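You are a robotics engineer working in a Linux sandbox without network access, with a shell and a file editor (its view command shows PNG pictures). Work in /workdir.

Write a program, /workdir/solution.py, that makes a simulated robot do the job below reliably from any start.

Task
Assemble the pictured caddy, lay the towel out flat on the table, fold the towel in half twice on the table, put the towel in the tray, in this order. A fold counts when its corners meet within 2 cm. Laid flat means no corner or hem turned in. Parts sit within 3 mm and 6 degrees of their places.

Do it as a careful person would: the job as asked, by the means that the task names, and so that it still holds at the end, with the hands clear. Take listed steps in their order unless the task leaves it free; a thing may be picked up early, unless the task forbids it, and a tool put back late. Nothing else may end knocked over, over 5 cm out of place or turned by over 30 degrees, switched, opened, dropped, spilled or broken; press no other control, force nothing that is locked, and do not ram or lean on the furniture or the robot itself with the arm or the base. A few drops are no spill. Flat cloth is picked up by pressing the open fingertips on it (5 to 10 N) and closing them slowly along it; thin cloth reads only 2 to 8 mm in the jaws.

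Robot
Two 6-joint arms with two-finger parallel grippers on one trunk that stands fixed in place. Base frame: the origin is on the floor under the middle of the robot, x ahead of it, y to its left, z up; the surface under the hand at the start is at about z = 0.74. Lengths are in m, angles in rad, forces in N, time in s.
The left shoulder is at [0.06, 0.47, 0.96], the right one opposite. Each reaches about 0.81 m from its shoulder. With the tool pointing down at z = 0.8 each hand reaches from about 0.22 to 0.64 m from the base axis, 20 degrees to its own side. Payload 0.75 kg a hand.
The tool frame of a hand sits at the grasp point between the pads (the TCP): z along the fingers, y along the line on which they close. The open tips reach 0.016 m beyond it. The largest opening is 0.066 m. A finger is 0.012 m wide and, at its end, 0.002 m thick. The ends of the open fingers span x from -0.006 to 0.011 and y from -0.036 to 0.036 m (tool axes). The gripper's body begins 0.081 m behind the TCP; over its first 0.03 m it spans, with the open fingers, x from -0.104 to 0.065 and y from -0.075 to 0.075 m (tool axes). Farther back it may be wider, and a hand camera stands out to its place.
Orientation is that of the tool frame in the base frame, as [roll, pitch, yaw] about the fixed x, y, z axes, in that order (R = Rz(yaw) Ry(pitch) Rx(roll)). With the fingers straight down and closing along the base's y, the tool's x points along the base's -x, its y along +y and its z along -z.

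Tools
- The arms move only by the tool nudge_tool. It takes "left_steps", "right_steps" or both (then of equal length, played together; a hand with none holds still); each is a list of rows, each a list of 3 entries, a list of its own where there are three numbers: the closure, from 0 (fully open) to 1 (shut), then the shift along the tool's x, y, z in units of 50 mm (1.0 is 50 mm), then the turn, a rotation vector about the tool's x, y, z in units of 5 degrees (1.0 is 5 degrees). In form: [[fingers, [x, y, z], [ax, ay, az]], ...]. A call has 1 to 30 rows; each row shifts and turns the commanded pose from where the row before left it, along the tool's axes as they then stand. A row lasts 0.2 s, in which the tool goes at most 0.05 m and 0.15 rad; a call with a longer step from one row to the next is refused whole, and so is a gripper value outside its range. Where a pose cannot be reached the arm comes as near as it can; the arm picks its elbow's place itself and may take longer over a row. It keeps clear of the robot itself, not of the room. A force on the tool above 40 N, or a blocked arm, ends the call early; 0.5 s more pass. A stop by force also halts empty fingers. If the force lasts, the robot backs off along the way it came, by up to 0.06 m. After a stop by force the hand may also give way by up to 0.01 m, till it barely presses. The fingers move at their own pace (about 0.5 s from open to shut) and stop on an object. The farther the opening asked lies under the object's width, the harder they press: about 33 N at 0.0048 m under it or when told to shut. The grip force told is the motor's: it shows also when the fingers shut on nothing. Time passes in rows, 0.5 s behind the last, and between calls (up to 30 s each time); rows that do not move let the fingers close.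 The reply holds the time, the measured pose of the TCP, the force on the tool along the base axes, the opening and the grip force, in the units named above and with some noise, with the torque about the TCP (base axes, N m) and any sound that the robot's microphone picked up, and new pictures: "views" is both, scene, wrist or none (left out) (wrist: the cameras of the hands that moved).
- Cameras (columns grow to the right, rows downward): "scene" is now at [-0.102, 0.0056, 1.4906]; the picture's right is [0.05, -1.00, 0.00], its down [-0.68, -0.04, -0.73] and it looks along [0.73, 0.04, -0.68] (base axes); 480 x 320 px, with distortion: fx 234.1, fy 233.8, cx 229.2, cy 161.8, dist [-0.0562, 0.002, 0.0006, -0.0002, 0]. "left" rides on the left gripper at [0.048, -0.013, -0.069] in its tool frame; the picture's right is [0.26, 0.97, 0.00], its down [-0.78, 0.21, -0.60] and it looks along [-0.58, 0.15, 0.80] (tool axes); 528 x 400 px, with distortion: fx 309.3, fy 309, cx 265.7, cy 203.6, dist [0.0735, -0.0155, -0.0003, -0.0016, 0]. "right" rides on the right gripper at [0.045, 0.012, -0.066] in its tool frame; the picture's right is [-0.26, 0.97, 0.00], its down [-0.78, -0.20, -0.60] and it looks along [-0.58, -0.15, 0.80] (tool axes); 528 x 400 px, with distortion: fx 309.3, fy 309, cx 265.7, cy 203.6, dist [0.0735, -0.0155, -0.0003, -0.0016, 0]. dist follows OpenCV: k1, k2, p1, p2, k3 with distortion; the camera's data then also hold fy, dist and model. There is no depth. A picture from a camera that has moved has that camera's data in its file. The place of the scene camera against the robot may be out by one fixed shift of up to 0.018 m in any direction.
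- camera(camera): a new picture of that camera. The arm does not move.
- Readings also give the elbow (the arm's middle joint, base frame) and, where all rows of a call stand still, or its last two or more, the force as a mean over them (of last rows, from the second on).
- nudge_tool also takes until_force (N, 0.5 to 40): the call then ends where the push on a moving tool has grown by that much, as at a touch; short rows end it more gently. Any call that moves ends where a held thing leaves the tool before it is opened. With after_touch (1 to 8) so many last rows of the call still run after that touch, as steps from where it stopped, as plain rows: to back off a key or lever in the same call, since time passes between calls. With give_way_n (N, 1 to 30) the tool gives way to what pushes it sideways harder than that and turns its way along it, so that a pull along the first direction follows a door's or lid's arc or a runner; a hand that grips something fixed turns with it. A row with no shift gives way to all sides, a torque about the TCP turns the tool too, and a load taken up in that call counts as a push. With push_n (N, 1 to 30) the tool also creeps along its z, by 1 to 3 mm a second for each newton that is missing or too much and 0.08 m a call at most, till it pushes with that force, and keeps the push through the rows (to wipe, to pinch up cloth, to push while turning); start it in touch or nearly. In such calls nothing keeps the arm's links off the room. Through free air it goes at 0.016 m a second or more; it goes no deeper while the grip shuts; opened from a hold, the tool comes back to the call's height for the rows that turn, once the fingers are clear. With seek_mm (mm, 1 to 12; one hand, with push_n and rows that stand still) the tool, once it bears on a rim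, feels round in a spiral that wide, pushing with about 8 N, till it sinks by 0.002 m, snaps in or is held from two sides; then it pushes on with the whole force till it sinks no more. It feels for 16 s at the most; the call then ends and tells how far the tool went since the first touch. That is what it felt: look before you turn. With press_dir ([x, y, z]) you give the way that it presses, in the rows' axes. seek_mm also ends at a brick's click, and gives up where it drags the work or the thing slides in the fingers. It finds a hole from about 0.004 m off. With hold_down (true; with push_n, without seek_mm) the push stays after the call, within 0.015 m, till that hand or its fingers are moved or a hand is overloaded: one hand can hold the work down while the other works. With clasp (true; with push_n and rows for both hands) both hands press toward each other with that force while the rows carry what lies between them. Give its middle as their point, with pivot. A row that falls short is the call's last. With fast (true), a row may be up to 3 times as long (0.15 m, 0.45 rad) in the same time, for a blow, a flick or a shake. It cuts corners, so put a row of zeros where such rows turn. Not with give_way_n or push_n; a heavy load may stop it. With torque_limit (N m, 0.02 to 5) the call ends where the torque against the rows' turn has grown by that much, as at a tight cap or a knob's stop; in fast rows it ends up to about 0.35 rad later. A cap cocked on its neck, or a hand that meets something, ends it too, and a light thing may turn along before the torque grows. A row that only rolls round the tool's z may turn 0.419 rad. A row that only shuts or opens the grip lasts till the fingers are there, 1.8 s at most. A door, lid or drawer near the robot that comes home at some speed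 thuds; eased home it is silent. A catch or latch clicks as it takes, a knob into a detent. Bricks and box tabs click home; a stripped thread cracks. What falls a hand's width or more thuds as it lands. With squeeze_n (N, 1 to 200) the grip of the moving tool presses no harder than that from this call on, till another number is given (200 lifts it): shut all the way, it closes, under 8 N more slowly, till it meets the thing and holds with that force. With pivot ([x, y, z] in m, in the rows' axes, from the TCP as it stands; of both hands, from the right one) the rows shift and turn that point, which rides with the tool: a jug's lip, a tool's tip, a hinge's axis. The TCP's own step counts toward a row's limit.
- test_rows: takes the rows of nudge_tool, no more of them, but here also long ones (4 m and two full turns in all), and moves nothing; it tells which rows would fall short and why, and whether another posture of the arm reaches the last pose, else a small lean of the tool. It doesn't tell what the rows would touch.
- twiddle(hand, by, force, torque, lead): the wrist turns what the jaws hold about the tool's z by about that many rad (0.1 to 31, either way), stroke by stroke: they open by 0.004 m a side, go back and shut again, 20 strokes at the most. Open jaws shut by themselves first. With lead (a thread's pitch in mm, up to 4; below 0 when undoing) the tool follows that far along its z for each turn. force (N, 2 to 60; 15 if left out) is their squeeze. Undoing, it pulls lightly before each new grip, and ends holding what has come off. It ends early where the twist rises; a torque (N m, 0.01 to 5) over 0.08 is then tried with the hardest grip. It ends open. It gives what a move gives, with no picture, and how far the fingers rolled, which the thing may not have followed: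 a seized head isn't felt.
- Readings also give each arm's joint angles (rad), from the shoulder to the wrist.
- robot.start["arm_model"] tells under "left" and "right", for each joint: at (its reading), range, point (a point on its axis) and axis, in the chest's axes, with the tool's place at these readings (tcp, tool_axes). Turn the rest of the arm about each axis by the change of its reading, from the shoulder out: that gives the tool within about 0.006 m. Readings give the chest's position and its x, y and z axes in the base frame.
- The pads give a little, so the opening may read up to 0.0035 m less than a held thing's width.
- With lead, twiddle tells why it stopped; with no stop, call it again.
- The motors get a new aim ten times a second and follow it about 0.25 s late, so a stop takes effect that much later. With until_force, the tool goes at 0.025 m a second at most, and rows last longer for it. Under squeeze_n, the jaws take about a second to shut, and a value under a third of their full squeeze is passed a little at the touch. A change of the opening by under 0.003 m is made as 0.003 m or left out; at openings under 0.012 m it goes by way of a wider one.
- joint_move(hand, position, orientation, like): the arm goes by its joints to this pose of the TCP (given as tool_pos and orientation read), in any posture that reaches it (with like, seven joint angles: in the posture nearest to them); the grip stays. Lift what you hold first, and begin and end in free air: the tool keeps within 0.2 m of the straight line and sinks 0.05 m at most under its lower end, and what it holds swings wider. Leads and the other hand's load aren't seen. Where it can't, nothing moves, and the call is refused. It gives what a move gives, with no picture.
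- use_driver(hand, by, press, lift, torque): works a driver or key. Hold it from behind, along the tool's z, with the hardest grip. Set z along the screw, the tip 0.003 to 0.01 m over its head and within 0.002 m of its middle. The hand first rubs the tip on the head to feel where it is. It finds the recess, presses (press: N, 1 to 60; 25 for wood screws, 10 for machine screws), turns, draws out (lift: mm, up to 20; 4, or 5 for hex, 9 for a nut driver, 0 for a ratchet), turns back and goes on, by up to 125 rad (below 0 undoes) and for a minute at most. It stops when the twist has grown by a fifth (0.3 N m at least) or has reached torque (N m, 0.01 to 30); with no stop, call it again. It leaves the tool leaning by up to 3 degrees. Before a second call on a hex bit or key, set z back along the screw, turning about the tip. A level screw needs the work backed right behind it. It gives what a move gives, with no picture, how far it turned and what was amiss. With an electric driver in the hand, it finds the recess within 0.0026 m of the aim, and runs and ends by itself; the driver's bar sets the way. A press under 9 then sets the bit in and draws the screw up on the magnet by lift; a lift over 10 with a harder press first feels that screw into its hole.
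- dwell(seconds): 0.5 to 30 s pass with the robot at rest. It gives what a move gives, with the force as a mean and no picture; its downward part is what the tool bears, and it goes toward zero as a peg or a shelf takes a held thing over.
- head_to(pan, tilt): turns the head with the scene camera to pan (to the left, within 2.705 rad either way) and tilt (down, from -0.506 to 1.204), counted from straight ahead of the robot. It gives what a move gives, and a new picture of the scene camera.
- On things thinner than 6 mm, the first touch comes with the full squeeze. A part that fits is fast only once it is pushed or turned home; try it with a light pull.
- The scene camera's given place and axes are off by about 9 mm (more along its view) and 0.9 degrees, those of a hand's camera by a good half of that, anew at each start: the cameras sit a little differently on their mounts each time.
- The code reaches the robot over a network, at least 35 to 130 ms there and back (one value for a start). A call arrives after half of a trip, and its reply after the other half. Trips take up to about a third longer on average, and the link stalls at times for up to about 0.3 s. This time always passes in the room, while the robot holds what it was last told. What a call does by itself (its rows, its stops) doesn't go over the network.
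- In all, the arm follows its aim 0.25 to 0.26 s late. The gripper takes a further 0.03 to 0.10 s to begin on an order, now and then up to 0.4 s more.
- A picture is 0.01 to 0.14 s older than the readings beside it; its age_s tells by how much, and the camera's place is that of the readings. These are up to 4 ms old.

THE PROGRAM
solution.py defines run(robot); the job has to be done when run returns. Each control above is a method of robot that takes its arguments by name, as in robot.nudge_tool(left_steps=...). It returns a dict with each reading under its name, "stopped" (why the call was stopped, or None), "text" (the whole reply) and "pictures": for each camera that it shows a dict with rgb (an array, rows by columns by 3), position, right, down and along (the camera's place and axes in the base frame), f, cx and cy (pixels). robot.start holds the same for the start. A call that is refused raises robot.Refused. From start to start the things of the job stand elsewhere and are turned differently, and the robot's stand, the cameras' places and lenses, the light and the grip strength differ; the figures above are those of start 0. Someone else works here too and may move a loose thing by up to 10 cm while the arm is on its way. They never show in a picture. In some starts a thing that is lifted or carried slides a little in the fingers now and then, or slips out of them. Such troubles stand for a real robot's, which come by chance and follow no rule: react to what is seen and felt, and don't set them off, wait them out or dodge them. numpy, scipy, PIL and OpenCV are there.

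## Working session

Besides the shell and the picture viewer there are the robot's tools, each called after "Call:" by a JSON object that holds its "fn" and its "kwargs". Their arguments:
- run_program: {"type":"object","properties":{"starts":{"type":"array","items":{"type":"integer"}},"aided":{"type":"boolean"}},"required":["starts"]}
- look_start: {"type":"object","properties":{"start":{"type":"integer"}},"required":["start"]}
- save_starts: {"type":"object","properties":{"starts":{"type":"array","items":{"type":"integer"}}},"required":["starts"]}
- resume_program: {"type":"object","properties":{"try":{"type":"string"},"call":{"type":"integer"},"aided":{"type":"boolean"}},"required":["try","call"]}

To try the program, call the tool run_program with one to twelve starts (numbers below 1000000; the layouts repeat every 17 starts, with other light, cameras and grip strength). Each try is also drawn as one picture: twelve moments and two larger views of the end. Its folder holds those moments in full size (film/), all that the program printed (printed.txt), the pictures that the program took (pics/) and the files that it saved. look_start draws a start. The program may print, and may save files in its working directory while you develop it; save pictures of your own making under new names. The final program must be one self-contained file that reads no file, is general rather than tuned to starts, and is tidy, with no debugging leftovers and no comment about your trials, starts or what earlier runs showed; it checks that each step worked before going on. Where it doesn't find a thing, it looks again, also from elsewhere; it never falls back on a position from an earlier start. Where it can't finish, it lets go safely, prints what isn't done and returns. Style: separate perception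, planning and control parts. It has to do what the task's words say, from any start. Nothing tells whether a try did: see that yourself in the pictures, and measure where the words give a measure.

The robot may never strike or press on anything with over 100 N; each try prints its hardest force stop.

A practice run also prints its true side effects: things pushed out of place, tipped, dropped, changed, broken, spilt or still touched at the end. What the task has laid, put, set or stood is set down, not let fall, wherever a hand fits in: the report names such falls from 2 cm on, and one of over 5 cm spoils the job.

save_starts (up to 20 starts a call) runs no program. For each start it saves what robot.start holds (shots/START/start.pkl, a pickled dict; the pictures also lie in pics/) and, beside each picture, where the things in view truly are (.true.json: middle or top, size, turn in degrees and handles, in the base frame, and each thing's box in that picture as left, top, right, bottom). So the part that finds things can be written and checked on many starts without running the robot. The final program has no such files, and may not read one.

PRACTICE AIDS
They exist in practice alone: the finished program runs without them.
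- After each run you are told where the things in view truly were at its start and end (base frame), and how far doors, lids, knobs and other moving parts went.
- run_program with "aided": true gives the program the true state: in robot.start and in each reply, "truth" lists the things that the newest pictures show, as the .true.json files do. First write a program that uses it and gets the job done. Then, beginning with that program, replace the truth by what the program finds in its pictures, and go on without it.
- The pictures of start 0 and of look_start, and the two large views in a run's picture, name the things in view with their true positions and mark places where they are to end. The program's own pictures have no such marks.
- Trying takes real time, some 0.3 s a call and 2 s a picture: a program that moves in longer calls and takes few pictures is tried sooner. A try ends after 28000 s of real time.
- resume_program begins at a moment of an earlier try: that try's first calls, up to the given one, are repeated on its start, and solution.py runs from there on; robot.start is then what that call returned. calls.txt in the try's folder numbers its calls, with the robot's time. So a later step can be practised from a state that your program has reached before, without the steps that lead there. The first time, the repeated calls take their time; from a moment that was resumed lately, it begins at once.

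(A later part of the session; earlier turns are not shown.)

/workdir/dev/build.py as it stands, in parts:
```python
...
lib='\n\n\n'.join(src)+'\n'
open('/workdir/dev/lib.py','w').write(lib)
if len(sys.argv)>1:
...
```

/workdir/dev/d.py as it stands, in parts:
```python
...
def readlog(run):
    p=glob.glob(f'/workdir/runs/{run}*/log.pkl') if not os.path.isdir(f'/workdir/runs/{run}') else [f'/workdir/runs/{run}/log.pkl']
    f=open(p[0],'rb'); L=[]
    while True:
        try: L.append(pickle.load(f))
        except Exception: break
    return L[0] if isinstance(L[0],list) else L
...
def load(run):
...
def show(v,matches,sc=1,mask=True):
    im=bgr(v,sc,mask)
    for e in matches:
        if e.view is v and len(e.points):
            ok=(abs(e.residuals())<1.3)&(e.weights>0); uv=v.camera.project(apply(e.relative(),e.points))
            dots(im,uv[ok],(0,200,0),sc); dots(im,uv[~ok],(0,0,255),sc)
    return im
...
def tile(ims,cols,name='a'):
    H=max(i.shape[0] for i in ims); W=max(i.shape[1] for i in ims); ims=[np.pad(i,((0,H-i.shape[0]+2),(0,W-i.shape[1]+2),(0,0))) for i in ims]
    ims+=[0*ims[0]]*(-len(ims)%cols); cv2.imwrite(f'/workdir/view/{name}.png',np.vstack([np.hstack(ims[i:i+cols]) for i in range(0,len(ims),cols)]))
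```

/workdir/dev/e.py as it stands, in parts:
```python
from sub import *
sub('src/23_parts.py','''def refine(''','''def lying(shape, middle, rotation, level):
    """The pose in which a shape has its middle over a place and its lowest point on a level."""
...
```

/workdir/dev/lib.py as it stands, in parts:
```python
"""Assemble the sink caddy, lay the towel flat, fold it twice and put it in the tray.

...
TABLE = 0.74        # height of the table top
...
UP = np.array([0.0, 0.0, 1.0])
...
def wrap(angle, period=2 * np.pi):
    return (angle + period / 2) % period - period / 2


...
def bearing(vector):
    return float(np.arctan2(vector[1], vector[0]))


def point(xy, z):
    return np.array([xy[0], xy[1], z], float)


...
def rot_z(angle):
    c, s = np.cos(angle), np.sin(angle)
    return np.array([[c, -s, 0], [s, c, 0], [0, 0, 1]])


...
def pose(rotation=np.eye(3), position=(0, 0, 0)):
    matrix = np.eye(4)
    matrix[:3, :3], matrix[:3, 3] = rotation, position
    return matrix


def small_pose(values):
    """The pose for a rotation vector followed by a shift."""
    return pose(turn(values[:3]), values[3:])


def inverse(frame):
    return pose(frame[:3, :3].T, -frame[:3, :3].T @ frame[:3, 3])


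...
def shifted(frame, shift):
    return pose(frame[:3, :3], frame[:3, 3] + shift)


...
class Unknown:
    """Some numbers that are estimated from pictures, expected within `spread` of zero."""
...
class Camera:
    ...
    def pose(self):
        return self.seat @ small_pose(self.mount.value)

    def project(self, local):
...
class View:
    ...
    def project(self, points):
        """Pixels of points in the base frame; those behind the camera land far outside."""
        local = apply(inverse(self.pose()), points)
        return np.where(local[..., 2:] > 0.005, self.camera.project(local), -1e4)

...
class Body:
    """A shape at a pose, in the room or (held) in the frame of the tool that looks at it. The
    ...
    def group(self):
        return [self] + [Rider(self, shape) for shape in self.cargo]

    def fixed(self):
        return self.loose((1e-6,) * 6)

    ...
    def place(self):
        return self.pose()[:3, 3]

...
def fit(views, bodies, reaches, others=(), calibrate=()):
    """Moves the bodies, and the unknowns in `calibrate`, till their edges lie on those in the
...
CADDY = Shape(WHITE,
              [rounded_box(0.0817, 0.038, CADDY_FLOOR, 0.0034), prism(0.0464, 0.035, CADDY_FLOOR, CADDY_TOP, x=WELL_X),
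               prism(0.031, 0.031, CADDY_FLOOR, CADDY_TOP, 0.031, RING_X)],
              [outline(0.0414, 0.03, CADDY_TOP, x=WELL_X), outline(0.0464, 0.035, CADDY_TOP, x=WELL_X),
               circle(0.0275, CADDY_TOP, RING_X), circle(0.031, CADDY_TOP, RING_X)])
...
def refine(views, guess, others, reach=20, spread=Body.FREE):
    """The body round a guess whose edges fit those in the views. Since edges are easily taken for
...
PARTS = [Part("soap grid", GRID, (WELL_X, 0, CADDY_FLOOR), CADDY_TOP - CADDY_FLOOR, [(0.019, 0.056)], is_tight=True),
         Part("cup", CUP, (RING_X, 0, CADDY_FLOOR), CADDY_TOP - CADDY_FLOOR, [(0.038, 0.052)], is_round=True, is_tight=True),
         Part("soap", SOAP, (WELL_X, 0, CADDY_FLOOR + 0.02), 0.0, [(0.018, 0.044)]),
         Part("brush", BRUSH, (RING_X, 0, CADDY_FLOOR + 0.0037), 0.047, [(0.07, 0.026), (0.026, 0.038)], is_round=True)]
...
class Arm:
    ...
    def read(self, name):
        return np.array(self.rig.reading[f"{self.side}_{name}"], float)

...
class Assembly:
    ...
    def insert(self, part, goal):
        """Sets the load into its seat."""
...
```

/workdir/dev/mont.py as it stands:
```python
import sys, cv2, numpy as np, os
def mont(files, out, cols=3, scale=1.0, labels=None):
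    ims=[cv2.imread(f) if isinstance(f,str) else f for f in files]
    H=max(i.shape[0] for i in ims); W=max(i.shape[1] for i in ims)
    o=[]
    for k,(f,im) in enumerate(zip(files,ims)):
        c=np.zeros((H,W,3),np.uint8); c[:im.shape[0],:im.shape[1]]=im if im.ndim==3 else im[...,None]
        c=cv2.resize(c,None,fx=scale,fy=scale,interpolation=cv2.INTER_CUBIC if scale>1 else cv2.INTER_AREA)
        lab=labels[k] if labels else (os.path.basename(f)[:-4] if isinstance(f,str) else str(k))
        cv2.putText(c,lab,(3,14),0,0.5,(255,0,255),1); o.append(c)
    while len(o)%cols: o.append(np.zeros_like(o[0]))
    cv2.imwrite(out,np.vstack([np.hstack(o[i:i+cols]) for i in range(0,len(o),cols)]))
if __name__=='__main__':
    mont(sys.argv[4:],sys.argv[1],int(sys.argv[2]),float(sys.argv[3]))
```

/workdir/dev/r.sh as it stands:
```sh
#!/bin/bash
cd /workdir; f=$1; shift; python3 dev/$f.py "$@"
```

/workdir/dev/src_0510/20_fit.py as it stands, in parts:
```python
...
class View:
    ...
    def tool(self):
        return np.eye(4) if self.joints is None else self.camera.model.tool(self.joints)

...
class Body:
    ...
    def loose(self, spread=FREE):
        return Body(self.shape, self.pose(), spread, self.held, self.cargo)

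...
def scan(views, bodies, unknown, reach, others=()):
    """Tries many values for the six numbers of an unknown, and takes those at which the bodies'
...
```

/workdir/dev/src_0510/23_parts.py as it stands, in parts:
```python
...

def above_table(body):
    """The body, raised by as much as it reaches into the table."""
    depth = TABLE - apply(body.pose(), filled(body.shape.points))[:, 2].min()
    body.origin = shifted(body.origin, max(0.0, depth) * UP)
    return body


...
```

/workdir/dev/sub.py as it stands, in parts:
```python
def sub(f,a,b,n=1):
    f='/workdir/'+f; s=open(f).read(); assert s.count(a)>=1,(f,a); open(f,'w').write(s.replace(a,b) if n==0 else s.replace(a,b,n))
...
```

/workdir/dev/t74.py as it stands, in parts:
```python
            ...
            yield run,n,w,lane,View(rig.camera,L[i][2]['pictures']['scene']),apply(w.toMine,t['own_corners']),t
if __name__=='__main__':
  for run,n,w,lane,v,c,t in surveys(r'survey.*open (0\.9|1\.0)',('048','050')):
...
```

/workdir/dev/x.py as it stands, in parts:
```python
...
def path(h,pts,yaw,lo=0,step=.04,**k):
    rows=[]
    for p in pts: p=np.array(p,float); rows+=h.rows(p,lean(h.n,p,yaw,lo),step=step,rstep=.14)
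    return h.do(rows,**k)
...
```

```bash
cd /workdir; cat dev/t35.py; sed -n 150,418p src/20_fit.py
```

```text
from d import *
import re
# in-hand estimates, redone: t35 run
TN={'grid':(PARTS[0],'soap grid'),'cup':(PARTS[1],'brush cup'),'soap':(PARTS[2],'olive soap'),'brus':(PARTS[3],'pot brush')}
for run in sys.argv[2:]:
    rig,V,T=load(run); w=rig.w; ims=[]
    for l in open(f'/workdir/runs/{run}/notes.txt'):
        if l.startswith(' picked'): pitch=float(l.split()[-1]); b=None
        m=re.match(r' load # (\d+) (\w+)',l)
        if m and m[2] in sys.argv[1]:
            p,name=TN[m[2]]; v=min(V['right'],key=lambda v:abs(v.call-int(m[1]))); t=v.truth[name]
            H=min(p.holds(),key=lambda h:abs(np.arctan2(h.frame[0,2],-h.frame[2,2])-pitch)+abs(h.height-p.grips[0][0]))
            b=refine([v],b or Body(p.shape,H.frame,held=True),[],60,IN_HAND); F=b.pose(v); mid=[0,0,.01] if p.shape is GRID else p.shape.middle
            d=b.pose()@inverse(H.frame); g=H.height*UP
            print(run[-2:],m[1],m[2],'c%.2f s%.2f'%(b.clarity,b.support),np.round((apply(F,mid)-apply(w.toMine,t['centre']))*1000,1),'t%.0f/%d'%(np.degrees(np.arccos(F[2,2])),t['tilt']),np.round((apply(b.pose(),g)-apply(H.frame,g))*1000,1),np.degrees(turn_vector(d[:3,:3])).round())
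            ims.append(show(v,fit([v],[b.fixed()],[2]),2,False)[:560,300:760])
    tile(ims[:6],3)
def wood_tone(view):
    """The colour of the table top in this picture: the commonest warm colour on it."""
    grid = np.stack(np.meshgrid(np.arange(0.33, 0.75, 0.005), np.arange(-0.9, 0.36, 0.005), [TABLE]), -1)
    pixels = view.project(grid.reshape(-1, 3))
    colours = sample(view.tones, pixels[lookup(view.clear, pixels)][None])[0, :, :2]
    centre = np.median(colours[colours[:, 0] > np.percentile(colours[:, 0], 70)], 0)
    for _ in range(4):
        centre = colours[np.linalg.norm(colours - centre, axis=1) < 0.1].mean(0)
    return np.float32([*centre, 0])


class Shape:
    """A thing's form: convex solids that make its outline, and rims that show inside it. The
    solids of a shape without rims are stacked along z, and their outlines show on each other."""

    def __init__(self, colour, solids, rims=()):
        self.colour, self.solids, self.rims = colour, solids, rims
        self.points = np.vstack(solids or [np.zeros(3)])
        self.middle = (self.points.min(0) + self.points.max(0)) / 2

    def foreign(self, colours):
        """How unlike this thing some colours are; a thing without a colour is black."""
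        if self.colour is None:
            return np.maximum(colours[..., 2], 4.0)
        return np.linalg.norm(colours[..., :2] - self.colour, axis=-1)


class Body:
    """A shape at a pose, in the room or (held) in the frame of the tool that looks at it. The
    pose is uncertain by a turn round its middle and a shift, along the axes of that frame. Its
    `cargo` tells the poses on it of other shapes, which move with it."""

    RESTING = (1e-5, 1e-5, 0.3, 0.03, 0.03, 1e-6)
    FREE = (0.1, 0.1, 0.1, 0.005, 0.005, 0.004)

    def __init__(self, shape, origin, spread=RESTING, held=False, cargo=()):
        self.shape, self.origin, self.held, self.cargo = shape, origin, held, dict(cargo)
        self.error = Unknown(*spread)
        self.support, self.shown, self.clarity = 0.0, 0, 0.0

    def pose(self, view=None):
        middle = apply(self.origin, self.shape.middle)
        frame = shifted(small_pose(self.error.value) @ shifted(self.origin, -middle), middle)
        return view.tool() @ frame if self.held and view else frame

    def loose(self, spread=FREE):
        return Body(self.shape, self.pose(), spread, self.held, self.cargo)

    def group(self):
        return [self] + [Rider(self, shape) for shape in self.cargo]

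    def fixed(self):
        return self.loose((1e-6,) * 6)

    def may_show(self, view):
        """Mask of the pixels at which this body can be seen."""
        return view.clear

    @property
    def place(self):
        return self.pose()[:3, 3]

    @property
    def middle(self):
        return apply(self.pose(), self.shape.middle)

    @property
    def yaw(self):
        return bearing(self.pose()[:3, 0])


class Rider(Body):
    """A piece of another body's cargo."""

    def __init__(self, carrier, shape):
        super().__init__(shape, carrier.cargo[shape])
        self.carrier, self.error = carrier, carrier.error

    def pose(self, view=None):
        return self.carrier.pose(view) @ self.origin


class Finger(Body):
    """One finger of a hand, as seen by that hand's camera."""

    def __init__(self, view, side):
        lines = [line[::-side] for line in finger_lines(np.sign(view.camera.seat[1, 3]), side)]
        super().__init__(Shape(None, [], lines), np.eye(4), (0.003,) * 3 + (0.0002,) * 3, held=True)
        self.camera, self.side = view.camera, side

    def pose(self, view=None):
        return super().pose(view) @ pose(position=(0, self.side * view.width / 2, 0))

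    def may_show(self, view):
        return np.full(view.clear.shape, view.camera is self.camera)


def spaced(line, pixels, spacing):
    """Evenly spaced points along a line in space whose vertices show at these pixels."""
    run = np.r_[0, np.cumsum(np.minimum(np.linalg.norm(np.diff(pixels, axis=0), axis=1), 900))]
    stations = np.arange(spacing / 2, run[-1] - 0.5, spacing)
    return tuple(np.stack([np.interp(stations + ahead, run, c) for c in line.T], -1) for ahead in (0, 0.5))


class Edges:
    """The edges of one body that a view should show, and where they are found in it."""

    def __init__(self, view, body, others, spacing):
        self.view, self.body = view, body
        frame = body.pose(view)
        to_camera = inverse(view.pose()) @ frame
        cover = np.zeros(view.clear.shape, np.uint8)
        for other in others:
            if other is not body and self.covers(other):
                for solid in other.shape.solids:
                    pixels = view.project(apply(other.pose(view), solid))
                    if (pixels > -1e4).all():
                        fill_hull(cover, pixels)
        free = body.may_show(view) & ~grown(cover, 3)
        own, eye = np.zeros_like(cover), inverse(to_camera)[2, 3]
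        lines = [(line, not body.shape.solids, free) for line in body.shape.rims if not body.shape.solids or eye > line[0, 2]]
        for solid in sorted(body.shape.solids, key=lambda solid: abs(eye - np.clip(eye, solid[:, 2].min(), solid[:, 2].max()))):
            local = apply(to_camera, solid)
            if (local[:, 2] > 0.005).all():
                order = cv2.convexHull(np.float32(local[:, :2] / local[:, 2:]), returnPoints=False)[:, 0]
                lines.append((solid[np.r_[order, order[0]]], True, free & ~grown(own, 1) if own.any() else free))
                fill_hull(own, view.camera.project(local))
        found = [(np.zeros((0, 3)), np.zeros((0, 2)), np.zeros((0, 2)), np.zeros(0, bool))]
        for line, outline, visible in lines:
            points, ahead = spaced(line, view.project(apply(frame, line)), spacing)
            pixels = view.project(apply(frame, points))
            along = unit(view.project(apply(frame, ahead)) - pixels)
            normals = np.c_[along[:, 1], -along[:, 0]]
            at_outline = ~lookup(own, pixels + 2 * normals).astype(bool) | (not outline) & (lookup(own, pixels - 2 * normals) == 0)
            keep = lookup(visible, pixels) & ((at_outline == outline) | (not body.shape.rims))
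            found.append((points[keep], pixels[keep], normals[keep], at_outline[keep] & outline))
        self.points, self.pixels, self.normals, self.outline = map(np.concatenate, zip(*found))
        self.free = free

    def covers(self, other):
        """Whether the other body is the one in front where the two overlap in the picture."""
        if not (other.shape.solids and self.body.shape.solids):
            return not self.body.held
        view, eye = self.view, self.view.eye()
        ranges = []
        for body in (other, self.body):
            points = apply(body.pose(view), body.shape.points)
            ranges.append((points[:, 2].min(), points[:, 2].max(), length(points.mean(0) - eye)))
        (low, high, far), (own_low, own_high, own_far) = ranges
        if low > own_low + 0.003 or own_low > low + 0.003:
            return low > own_low or (high > own_high + 0.003 and far < own_far)
        return high > own_high + 0.01 or far < own_far

    def profiles(self, image, steps):
        """What an image shows on lines across the edges."""
        across = self.pixels[:, None] + steps[:, None] * self.normals[:, None]
        along = self.normals[:, None, ::-1] * [1, -1]
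        return sum(sample(image, across + k * along) for k in (-1.5, 0, 1.5)) / 3

    def contrast(self, steps):
        """How sharply the picture changes between each of these steps and the next but one."""
        profile = self.profiles(self.view.smooth, steps)
        slope = (profile[:, 2:] - profile[:, :-2]) / (profile.mean((1, 2), keepdims=True) + 13)
        grey = slope.mean(2, keepdims=True)
        return np.linalg.norm(0.4 * grey + 1.2 * (slope - grey), axis=2)

    def search(self, reach):
        """Moves each point to the best edge within `reach` pixels across it."""
        self.weights = np.zeros(len(self.points))
        if not len(self.points):
            return self
        steps = np.arange(-reach - 1.5, reach + 1.6, 0.5)
        across = self.pixels[:, None] + steps[:, None] * self.normals[:, None]
        if reach > FINE:
            foreign = self.body.shape.foreign(self.profiles(self.view.tones, steps))
            change = (foreign[:, 2:] - foreign[:, :-2]) * self.outline[:, None]
        else:
            change = self.contrast(steps)
        before, middle, after = change[:, :-2], change[:, 1:-1], change[:, 2:]
        steps, across = steps[2:-2], across[:, 2:-2]
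        peaks = (middle > before) & (middle >= after) & (middle > 0.015) & lookup(self.free, across)
        merit = peaks * np.sqrt(np.clip(middle, 0, 0.15)) * np.exp(-0.8 * (steps / reach)**2)
        best = np.arange(len(merit)), merit.argmax(1)
        bend = np.minimum(before[best] - 2 * middle[best] + after[best], -1e-6)
        offset = steps[best[1]] + np.clip(0.25 * (before[best] - after[best]) / bend, -0.25, 0.25)
        self.pixels = self.pixels + offset[:, None] * self.normals
        self.weights = peaks[best] * np.clip(middle[best] / 0.06, 0, 1)
        return self

    def relative(self):
        return inverse(self.view.pose()) @ self.body.pose(self.view)

    def residuals(self):
        seen = self.view.camera.project(apply(self.relative(), self.points))
        return ((seen - self.pixels) * self.normals).sum(1)

    def slopes(self, unknowns):
        """Derivatives of the residuals by the numbers in these unknowns."""
        camera, relative, step = self.view.camera, self.relative(), 1e-5
        local = apply(relative, self.points)
        seen = camera.project(local)
        pull = np.stack([((camera.project(local + step * axis) - seen) * self.normals).sum(1)
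                         for axis in np.eye(3)], 1) / step
        back = inverse(relative)
        involved = [self.body.error, camera.mount] + (camera.model.unknowns if camera.model else [])
        twists = []
        for unknown in unknowns:
            for i in range(len(unknown.value)):
                motion = np.eye(4)
                if unknown in involved:
                    unknown.value[i] += step
                    motion = self.relative() @ back
                    unknown.value[i] -= step
                twists.append([motion[2, 1], motion[0, 2], motion[1, 0], *motion[:3, 3]])
        return np.c_[np.cross(local, pull), pull] @ np.array(twists).T / step


def fit(views, bodies, reaches, others=(), calibrate=()):
    """Moves the bodies, and the unknowns in `calibrate`, till their edges lie on those in the
    views. Each body then tells how many points of its edges are `shown` in the views, and as
    `support` the share of them that was found there."""
    unknowns = list(dict.fromkeys(body.error for body in bodies)) + list(calibrate)
    spread = np.concatenate([unknown.spread for unknown in unknowns])
    everything = list(bodies) + list(others)
    for reach in reaches:
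        spacing = 5 if reach <= 6 else 9
        matches = [Edges(view, body, everything, spacing).search(reach) for view in views for body in bodies]
        useful = [edges for edges in matches if edges.weights.any()]
        if not useful:
            break
        slopes = np.vstack([edges.slopes(unknowns) for edges in useful]) * spread
        weights = np.concatenate([edges.weights for edges in useful])
        residuals = np.concatenate([edges.residuals() for edges in useful])
        values = np.concatenate([unknown.value for unknown in unknowns]) / spread
        noise, change = max(reach / 4, 0.6), np.zeros(len(values))
        for scale in (2 * noise, 1.5 * noise, noise, noise):
            trust = weights / (1 + ((residuals + slopes @ change) / scale)**2) / (2 * noise)**2
            change = -np.linalg.solve(slopes.T @ (slopes * trust[:, None]) + np.eye(len(values)),
                                      slopes.T @ (trust * residuals) + values)
        for unknown, part in zip(unknowns, np.split(change * spread, np.cumsum([len(u.value) for u in unknowns]))):
            unknown.value += part
    for body in bodies:
        own = [edges for edges in matches if edges.body is body and len(edges.points)]
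        hits = [(np.abs(edges.residuals()) < 1.3) & (edges.weights > 0) for edges in own]
        hits = np.concatenate(hits + [np.zeros(5, bool)])
        body.support, body.shown = float(hits.mean()), len(hits) - 5
    return matches


def scan(views, bodies, unknown, reach, others=()):
    """Tries many values for the six numbers of an unknown, and takes those at which the bodies'
    edges meet the most contrast, within `reach` pixels. Returns how much that stands out."""
    matches = [Edges(view, body, [*bodies, *others], 6) for view in views for body in bodies]
    matches = [edges for edges in matches if len(edges.points)]
    if not matches:
        return 0.0
    contrast = np.vstack([edges.contrast(np.arange(-reach - 0.5, reach + 0.6, 0.5)) for edges in matches])
    evidence = np.sqrt(np.clip(contrast / 0.08, 0, 1))
    evidence -= gaussian_filter1d(evidence, 10, axis=1)
    slopes = np.float32(np.vstack([edges.slopes([unknown]) for edges in matches]) * unknown.spread)
    random, best, points = np.random.default_rng(0), np.zeros((1, 6)), np.arange(len(slopes))
    for scale, blur, count in ((1.0, 4, 1200), (0.4, 3, 600), (0.2, 2, 400), (0.08, 1, 300)):
        trials = np.vstack([best, best[np.arange(count) % len(best)] + scale * random.normal(size=(count, 6))])
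        columns = np.clip(2 * (np.float32(trials) @ slopes.T + reach) + 0.5, 0, 4 * reach).astype(int)
        scores = gaussian_filter1d(evidence, blur, axis=1)[points, columns].sum(1) / (len(points) + 20)
        scores -= 0.001 * (trials**2).sum(1)
        best = trials[np.argsort(-scores)[:6]]
    unknown.value += best[0] * unknown.spread
    return float(scores.max())
```

```bash
cd /workdir; cat > dev/t76.py <<'E'
# t76.py RUN...: inspection of soap / brush, redone
from d import *
import re
TN={'soap grid':'soap grid','cup':'brush cup','soap':'olive soap','brush':'pot brush'}
def cases(run):
  for d in sorted(glob.glob(f'/workdir/runs/{run}*')):
    name=os.path.basename(d); S=[(int(m[1]),m[2]) for m in re.finditer(r'^SITS # (\d+) t \d+ (soap|brush) \[.*a0\.0 ',open(d+'/notes.txt').read(),re.M)]
    if not S: continue
    rig,V,T=load(name); w=rig.w
    for c,n in S:
        views=[v for v in V['right'] if v.call<=c][-5:]; T=views[-1].truth; part=[p for p in PARTS if p.name==n][0]
        cd=T['sink caddy']; C=w.toMine@pose(rot_z(np.radians(cd['yaw'])),point(cd['centre'],TABLE))
        def rel(p):
            t=T[TN[p.name]]; dd=rot_z(-np.radians(cd['yaw']))@(np.array(t['centre'])-cd['centre']); return pose(rot_z(0 if p.is_round else np.radians(wrap(t['yaw']-cd['yaw'],180))),point(dd,p.seat[2,3]))
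        yield name,c,part,views,C,{p.shape:rel(p) for p in PARTS[:PARTS.index(part)]},rel(part),w
TRACK=(1e-5,1e-5,.03,.003,.003,1e-5)
def est(views,C,cargo,part,spread=TRACK,cs=TRACK):
    caddy=Body(CADDY,C,cargo=cargo); body=Body(part.shape,C@part.seat)
    for _ in range(2):
        caddy=refine(views,caddy,[body],25,cs); body=refine(views,body,caddy.group(),25,spread)
    return caddy,body,(inverse(caddy.pose())@body.pose())
if __name__=='__main__':
  R=[]; ims=[]
  for run in sys.argv[1:]:
    for name,c,part,views,C,cargo,true,w in cases(run):
        cargo={s:[p for p in PARTS if p.shape is s][0].seat for s in cargo}
        row=[]; Z=(1e-5,1e-5,.03,.003,.003,.003)
        for vs,sp,cs in ((views[:3],Z,TRACK),(views[3:],TRACK,TRACK),(views,Z,Z)):
            caddy,body,f=est(vs,C,cargo,part,sp,cs); row.append((f-true)[:2,3]*1000)
        R.append(row); print(name[-7:],c,part.name,'yaw',round(np.degrees(bearing(C[:3,0]))),'true',((true-part.seat)[:2,3]*1000).round(1),*[r.round(1) for r in row],'z',np.round([caddy.place[2]*1000-740,(f-true)[2,3]*1000],1),'c %.2f %.2f'%(caddy.clarity,body.clarity))
        if name.endswith(('t3','t15')) and part.name=='soap':
            M=fit(views,[b.fixed() for b in caddy.group()+[body]],[2])
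            for v in views:
                im=show(v,M,2,False); u=(v.project(caddy.middle)*2).astype(int); im=np.pad(im,((300,300),(300,300),(0,0)))[u[1]+70:u[1]+530,u[0]+70:u[0]+530]; ims.append(im)
  R=np.array(R); print('mean',R.mean(0),'rms',np.sqrt((R**2).sum(2).mean(0))); tile([cv2.resize(i,None,fx=.8,fy=.8) for i in ims],5)
E
time dev/r.sh t76 037
```

```text
_start0 92 soap yaw -92 true [-1.3 -0.3] [ 0.2 -0.2] [-0.7  0.9] [-0.4  0.7] z [ 0.6 -0.4] c 0.14 0.23
_start0 112 soap yaw -92 true [ 0.7 -1.2] [-0.1  0.7] [-0.6  1.6] [-0.2  1.4] z [ 0.6 -0.2] c 0.13 0.24
_start0 156 brush yaw -92 true [ 0.4 -2.3] [-1.3  0.6] [-1.1  0.4] [-1.2  0.3] z [0.5 2.3] c 0.16 0.18
start10 123 soap yaw -94 true [-0.4 -0.4] [-0.4  0.3] [-0.6  0.9] [-0.7  0.4] z [-0.5 -1. ] c 0.16 0.25
start10 144 soap yaw -94 true [ 1.7 -1.3] [-0.7  0.4] [-1.1  0.5] [-1.1  0.4] z [-0.5 -0.9] c 0.16 0.26
start11 95 soap yaw -112 true [-0.4 -1.2] [0. 0.] [0.2 0.6] [-0.1  0.4] z [-1.3 -0.5] c 0.15 0.24
start11 158 brush yaw -112 true [-0.7 -1.5] [0.9 0.9] [-0.1  1.1] [-0.   1.1] z [-0.7  3.1] c 0.15 0.16
start15 98 soap yaw -85 true [ 1.5 -1.1] [-1.3  0.8] [-1.5  1.5] [-1.   1.3] z [-2.3  0.3] c 0.14 0.25
start15 121 brush yaw -85 true [1.5 0.7] [-0.8 -0.4] [-1.  -0.8] [-0.9 -0.6] z [-1.5  2.2] c 0.17 0.19
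_start2 98 soap yaw 109 true [-0.1  0.3] [ 0.7 -0.1] [ 0.4 -0.8] [-1.2 -0.8] z [-2.6 -0.8] c 0.13 0.23
_start2 138 brush yaw 109 true [-1.8  1.1] [ 1.2 -0.3] [ 0.1 -0.1] [-0.1 -0.2] z [-2.3  0.9] c 0.15 0.17
_start3 114 soap yaw -62 true [3.  2.1] [-2.5  2.3] [-2.9  0.2] [-2.4 -1.3] z [ 0.9 -2.6] c 0.11 0.15
_start3 159 brush yaw -62 true [-0.8 -1.2] [-1.2 -0.4] [-1.1 -0.1] [-1.  -0.5] z [1.4 1.1] c 0.10 0.11
_start7 91 soap yaw -87 true [1.7 1.7] [-0.8 -0.6] [-1.2 -0.6] [-0.7 -0.4] z [-0.5 -0.8] c 0.13 0.25
_start7 112 brush yaw -87 true [ 0.3 -0.5] [0.3 0.3] [0.6 0.8] [0.3 0.7] z [-0.9  2.3] c 0.12 0.16
_start9 97 soap yaw -96 true [-0.4 -0.7] [-0.3  0.2] [-0.2  1. ] [-0.2  0.6] z [-0.2  0.1] c 0.15 0.24
_start9 141 brush yaw -96 true [-0.5  0.9] [0.3 0.8] [-0.1  0.8] [0.1 0.6] z [0.6 1.6] c 0.17 0.17
_start9 165 brush yaw -96 true [-0.2 -2. ] [1.  0.4] [0.3 0.3] [0.7 0.7] z [0.4 2.2] c 0.17 0.16
mean [[-0.259  0.318]
 [-0.593  0.459]
 [-0.56   0.27 ]] rms [1.219 1.335 1.195]
real	1m32.927s
user	2m25.974s
sys	0m1.345s
```

View /workdir/view/a.png

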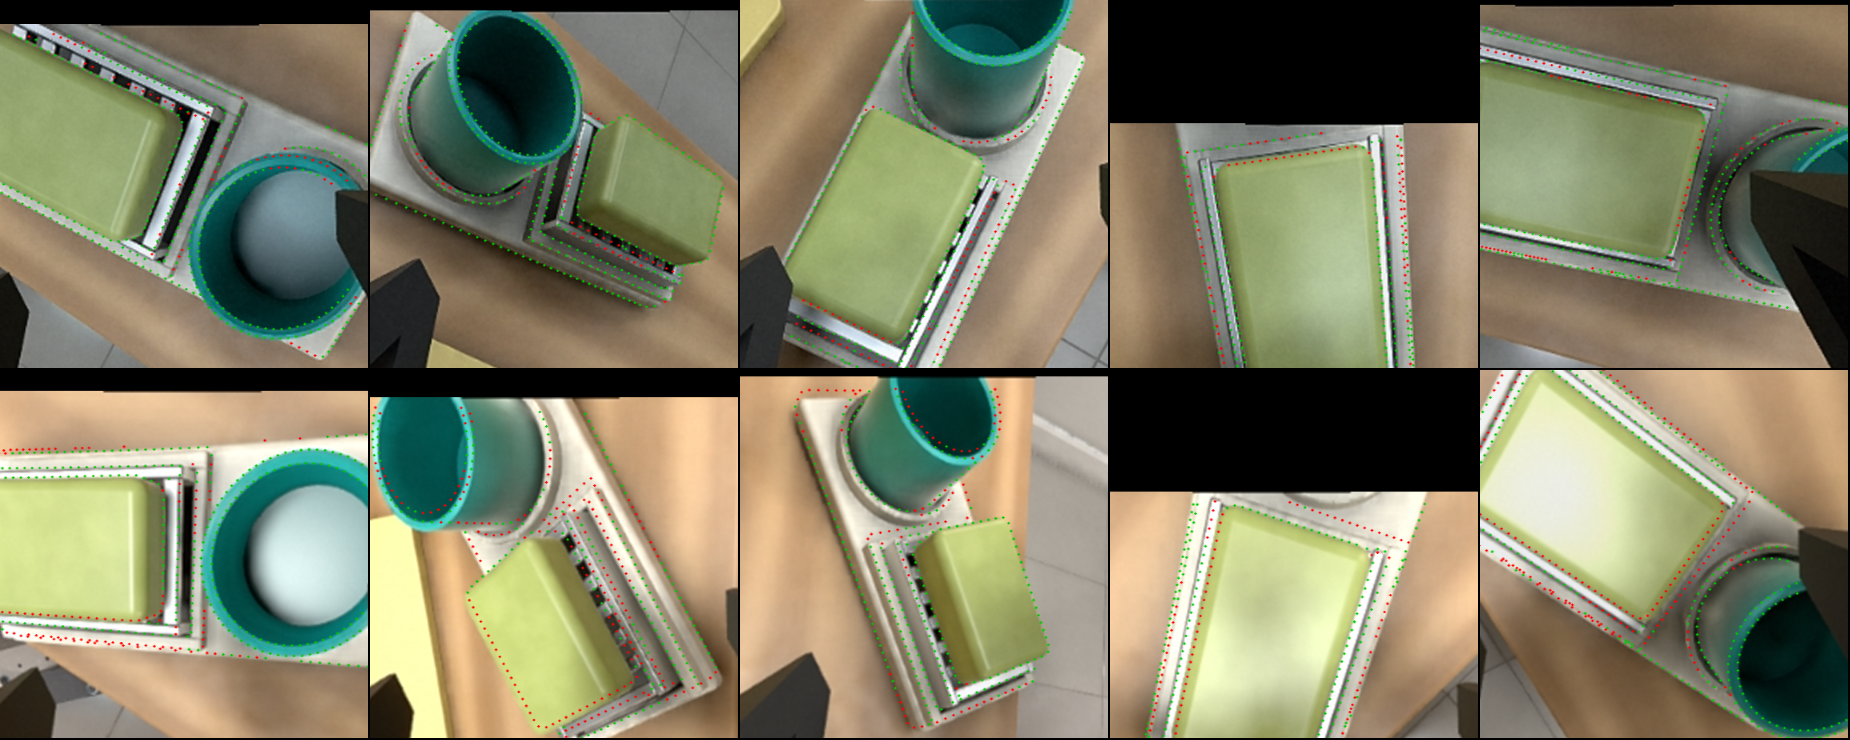

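```bash
cd /workdir; sed -n 1,148p src/20_fit.py; grep -n "class Unknown" -A14 src/10_geometry.py
```

```text
# ======================================================================================
# Perception: pictures, and fitting shapes of known size to their edges
# ======================================================================================

FINE = 4  # searches that reach no more pixels than this go by any edge, wider ones by colour
WOOD, WHITE = (0.0, 0.0), (-0.2, -0.27)  # colours, counted from that of the table top
TEAL, OLIVE, YELLOW = (-0.95, -0.18), (-0.27, 0.2), (-0.12, 0.11)


def tones(rgb):
    """Per pixel: two log colour ratios, which hardly change with the light, and log brightness."""
    logs = np.log(rgb + 8)
    return np.dstack([logs[..., 0] - logs[..., 1], logs[..., 1] - logs[..., 2], logs.mean(2)])


def sample(image, pixels):
    pixels = np.asarray(pixels, np.float32)
    return cv2.remap(image, pixels[..., 0], pixels[..., 1], cv2.INTER_LINEAR,
                     borderMode=cv2.BORDER_REPLICATE)


def lookup(mask, pixels, outside=False):
    """The values of a mask at the pixels nearest to the given ones."""
    column, row = np.moveaxis(np.clip(np.round(pixels), -1, 9999).astype(int), -1, 0)
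    inside = (column >= 0) & (row >= 0) & (column < mask.shape[1]) & (row < mask.shape[0])
    return np.where(inside, mask[row * inside, column * inside], outside)


def disc(radius):
    return cv2.getStructuringElement(cv2.MORPH_ELLIPSE, (2 * radius + 1, 2 * radius + 1))


def grown(mask, radius):
    return cv2.dilate(mask.astype(np.uint8), disc(radius)) > 0


def shrunk(mask, radius):
    return cv2.erode(mask.astype(np.uint8), disc(radius)) > 0


def fill_hull(image, pixels, value=1):
    hull = cv2.convexHull(np.round(np.clip(pixels, -4000, 4000)).astype(np.int32))
    cv2.fillConvexPoly(image, hull, value)


class Camera:
    """A camera's lens, its colour cast and the error of its mount."""

    def __init__(self, picture, model=None, joints=None, width=None):
        self.model = model
        self.seat = stated_pose(picture)  # on the tool, or in the room for the scene camera
        self.mount = Unknown(0.02, 0.02, 0.02, 0.012, 0.012, 0.018)
        if model:
            self.seat, self.mount = inverse(model.tool(joints)) @ self.seat, model.mount
        self.focal = np.array([picture["f"], picture["fy"]])
        self.centre = np.array([picture["cx"], picture["cy"]])
        self.distortion = np.array(picture["dist"], float)
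        self.wood = np.zeros(3, np.float32)
        self.wood = wood_tone(View(self, picture, joints, width))

    def pose(self):
        return self.seat @ small_pose(self.mount.value)

    def project(self, local):
        x, y = np.moveaxis(local[..., :2] / np.maximum(local[..., 2:], 1e-3), -1, 0)
        k1, k2, p1, p2, _ = self.distortion
        r2 = np.minimum(x * x + y * y, 2.5)
        gain = 1 + k1 * r2 + k2 * r2 * r2
        bent = [x * gain + 2 * p1 * x * y + p2 * (r2 + 2 * x * x),
                y * gain + 2 * p2 * x * y + p1 * (r2 + 2 * y * y)]
        return np.stack(bent, -1) * self.focal + self.centre

    def rays(self, pixels):
        plain = (np.asarray(pixels, float).reshape(-1, 1, 2) - self.centre) / self.focal
        flat = cv2.undistortPoints(plain, np.eye(3), self.distortion).reshape(-1, 2)
        return unit(np.c_[flat, np.ones(len(flat))])


def stated_pose(picture):
    """The camera's pose as the robot reports it."""
    u, _, v = np.linalg.svd(np.column_stack([picture[k] for k in ("right", "down", "along")]))
    return pose(u @ v, picture["position"])


def finger_lines(camera_side, side):
    """The back, end and inner edge of one finger as its hand's camera sees them: three lines
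    in the tool frame, with y counted from the pad."""
    if side == camera_side:
        corner, end, back = [9.8, 1.2, 13.4], [[9.8, -0.1, 13.4], [-0.3, -0.1, 13.9]], [0.193, 0.456, -1]
    else:
        corner, end, back = [8.9, 1.2, 15.3], [[8.9, 0.3, 15.3], [-1.4, 0.3, 15.1]], [0.221, 0.367, -1]
    corner, end, back, inner = np.array(corner), np.array(end), np.array(back), np.array([-0.345, 0.093, -1])
    return [np.array(line) * [1, side, 1] / 1000 for line in
            ([corner + 30 * back, corner + 2 * back], end, [end[1] + 2 * inner, end[1] + 35 * inner])]


class View:
    """One picture. Its pose follows the calibration of the camera that took it."""

    def __init__(self, camera, picture, joints=None, width=None):
        self.camera, self.joints, self.width = camera, joints, width
        self.rgb = picture["rgb"]
        self.smooth = cv2.GaussianBlur(self.rgb.astype(np.float32), (0, 0), 0.8)
        self.tones = tones(self.smooth) - camera.wood
        if camera.wood.any():
            self.tones[(self.smooth[..., 0] > 248) & (self.smooth[..., 2] > 200), :2] = WHITE  # overexposed
        self.clear = self.unhidden()

    def tool(self):
        return np.eye(4) if self.joints is None else self.camera.model.tool(self.joints)

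    def pose(self):
        return self.tool() @ self.camera.pose()

    def eye(self):
        return self.pose()[:3, 3]

    def project(self, points):
        """Pixels of points in the base frame; those behind the camera land far outside."""
        local = apply(inverse(self.pose()), points)
        return np.where(local[..., 2:] > 0.005, self.camera.project(local), -1e4)

    def rays(self, pixels):
        return self.camera.rays(pixels) @ self.pose()[:3, :3].T

    def on_level(self, pixels, z):
        rays, eye = self.rays(pixels), self.eye()
        return eye + rays * ((z - eye[2]) / np.minimum(rays[:, 2:], -1e-6))

    def unhidden(self):
        """Mask of the pixels that show neither the black arms nor this hand's fingers."""
        value = cv2.GaussianBlur(self.rgb.max(2), (0, 0), 1.0)
        dark = (value < 0.27 * np.percentile(value, 90)) & (self.tones[..., 0] > -0.5)
        hidden = grown(shrunk(dark, 2 if self.joints is None else 5), 2 if self.joints is None else 5)
        hidden = hidden.astype(np.uint8)
        if self.joints is not None:
            for side in (1, -1):
                back, end, inner = finger_lines(np.sign(self.camera.seat[1, 3]), side)
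                points = np.vstack([back, end, inner, 2 * back[0] - back[1], 2 * inner[1] - inner[0]])
                fill_hull(hidden, self.project(apply(self.tool(), points + [0, side * self.width / 2, 0])))
        hidden[[0, 1, -1]] = hidden[:, [0, -1]] = 1
        return ~grown(hidden, 2 if self.joints is None else 4)

    def likeness(self, colour, tolerance):
        """From 1 where a pixel has this colour to 0 where it is far from it."""
        offset = (self.tones[..., :2] - np.float32(colour)) / tolerance
        return np.exp(-0.5 * (offset**2).sum(2))

137:class Unknown:
138-    """Some numbers that are estimated from pictures, expected within `spread` of zero."""
139-
140-    def __init__(self, *spread):
141-        self.spread = np.array(spread, float)
142-        self.value = np.zeros(len(spread))
143-
144-
145-class ArmModel:
146-    """Where an arm's tool and camera truly are for given readings of its joints."""
147-
148-    def __init__(self, side):
149-        self.shoulder = pose(position=(0.06, 0.47 if side == "left" else -0.47, 0.96))
150-        self.offsets = Unknown(0.01, 0.04, 0.04, 0.08, 0.05, 0.05)
151-        self.stand = Unknown(0.02, 0.02, 0.02, 0.006, 0.006, 0.012)
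```

```bash
cd /workdir; cat > /tmp/e3.py <<'E'
import sys; sys.path.insert(0,'/workdir/dev')
from sub import *
f='src/20_fit.py'
sub(f,'''    """One picture. Its pose follows the calibration of the camera that took it."""
''','''    """One picture. Its pose follows the calibration of the camera that took it, but for a small error."""
''')
sub(f,'''        self.rgb = picture["rgb"]
''','''        self.error = Unknown(0.006, 0.006, 0.006, 0.002, 0.002, 0.002)
        self.rgb = picture["rgb"]
''')
sub(f,'return self.tool() @ self.camera.pose()','return self.tool() @ self.camera.pose() @ small_pose(self.error.value)')
sub(f,'involved = [self.body.error, camera.mount]','involved = [self.body.error, self.view.error, camera.mount]')
f='src/23_parts.py'
sub(f,'''def above_table(body):''','''def fit_together(views, bodies):
    """Fits the views' own errors along with some bodies, which tells best how these lie to each other."""
    for _ in range(2):
        for view in views:
            scan([view], bodies, view.error, 10)
        fit(views, bodies, [4, 3, 2, 2], calibrate=[view.error for view in views])


def above_table(body):''')
E
python3 /tmp/e3.py; python3 dev/build.py; cat > dev/t77.py <<'E'
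from t76 import *
R=[]; ims=[]
for run in sys.argv[1:]:
    for name,c,part,views,C,cargo,true,w in cases(run):
        cargo={s:[p for p in PARTS if p.shape is s][0].seat for s in cargo}
        row=[]; Z=(1e-5,1e-5,.03,.003,.003,.001)
        for vs in (views[:3],views):
            for v in views: v.error.value[:]=0
            caddy=Body(CADDY,C,cargo=cargo); body=Body(part.shape,C@part.seat)
            caddy=refine(vs,caddy,[body],25,TRACK); body=refine(vs,body,caddy.group(),25,Z)
            caddy=caddy.loose(TRACK); body=Body(part.shape,shifted(body.pose(),(TABLE+part.seat[2,3]-body.place[2])*UP),Z); t=time.time()
            fit_together(vs,caddy.group()+[body]); f=inverse(caddy.pose())@body.pose(); row.append((f-true)[:2,3]*1000)
        R.append(row); print(name[-7:],c,part.name,'true',((true-part.seat)[:2,3]*1000).round(1),*[r.round(1) for r in row],'z',np.round([(f-true)[2,3]*1000],1),'s %.2f %.2f'%(caddy.support,body.support),round(time.time()-t,1))
        if name.endswith(('t3','t15')) and part.name=='soap':
            M=fit(views,[b.fixed() for b in caddy.group()+[body]],[2])
            for v in views:
                im=show(v,M,2,False); u=(v.project(caddy.middle)*2).astype(int); im=np.pad(im,((300,300),(300,300),(0,0)))[u[1]+70:u[1]+530,u[0]+70:u[0]+530]; ims.append(im)
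R=np.array(R); print('mean',R.mean(0),'rms',np.sqrt((R**2).sum(2).mean(0))); tile([cv2.resize(i,None,fx=.8,fy=.8) for i in ims],5)
E
time dev/r.sh t77 037
```

```text
_start0 92 soap true [-1.3 -0.3] [-0.7 -0.2] [-0.7  0.3] z [-0.3] s 0.73 0.95 1.0
_start0 112 soap true [ 0.7 -1.2] [-0.6  0.5] [-0.5  1.1] z [-0.2] s 0.69 0.96 1.0
_start0 156 brush true [ 0.4 -2.3] [-0.9  0.3] [-1.  0.] z [2.5] s 0.74 0.78 1.5
start10 123 soap true [-0.4 -0.4] [-0.   0.3] [-0.2  0.6] z [0.2] s 0.85 0.91 1.0
start10 144 soap true [ 1.7 -1.3] [-0.6  0.4] [-0.8  0.4] z [-0.] s 0.83 0.96 1.1
start11 95 soap true [-0.4 -1.2] [0.5 0. ] [0.1 0.3] z [-0.5] s 0.76 0.95 1.1
start11 158 brush true [-0.7 -1.5] [0.2 1.4] [0.1 1.7] z [2.] s 0.79 0.69 1.5
start15 98 soap true [ 1.5 -1.1] [-0.8  0.8] [-0.9  1.1] z [0.] s 0.74 0.97 1.0
start15 121 brush true [1.5 0.7] [-1.  -1.1] [-0.9 -1.2] z [2.] s 0.76 0.78 1.5
_start2 98 soap true [-0.1  0.3] [-0.7 -1.1] [-0.8 -0.6] z [-0.6] s 0.72 0.95 1.1
_start2 138 brush true [-1.8  1.1] [ 0.2 -0.2] [-0.3 -0.1] z [1.6] s 0.70 0.72 1.4
_start3 114 soap true [3.  2.1] [-0.9 -0.8] [-4.5 -0.8] z [-0.4] s 0.72 0.83 1.0
_start3 159 brush true [-0.8 -1.2] [-1.6 -0.5] [-1.5 -0.6] z [1.8] s 0.77 0.71 1.5
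_start7 91 soap true [1.7 1.7] [-0.7 -0.9] [-0.7 -0.9] z [-0.2] s 0.75 0.97 1.0
_start7 112 brush true [ 0.3 -0.5] [ 0.5 -0. ] [0.8 0.3] z [2.4] s 0.81 0.74 1.5
_start9 97 soap true [-0.4 -0.7] [-0.1 -0. ] [-0.1  0.4] z [0.] s 0.83 0.89 1.1
_start9 141 brush true [-0.5  0.9] [0.1 1. ] [-0.2  1. ] z [2.1] s 0.90 0.77 1.5
_start9 165 brush true [-0.2 -2. ] [0.6 0. ] [0.4 0.1] z [2.1] s 0.88 0.75 1.5
mean [[-0.358  0.002]
 [-0.645  0.176]] rms [0.986 1.484]
real	1m19.328s
user	2m11.091s
sys	0m0.910s
```

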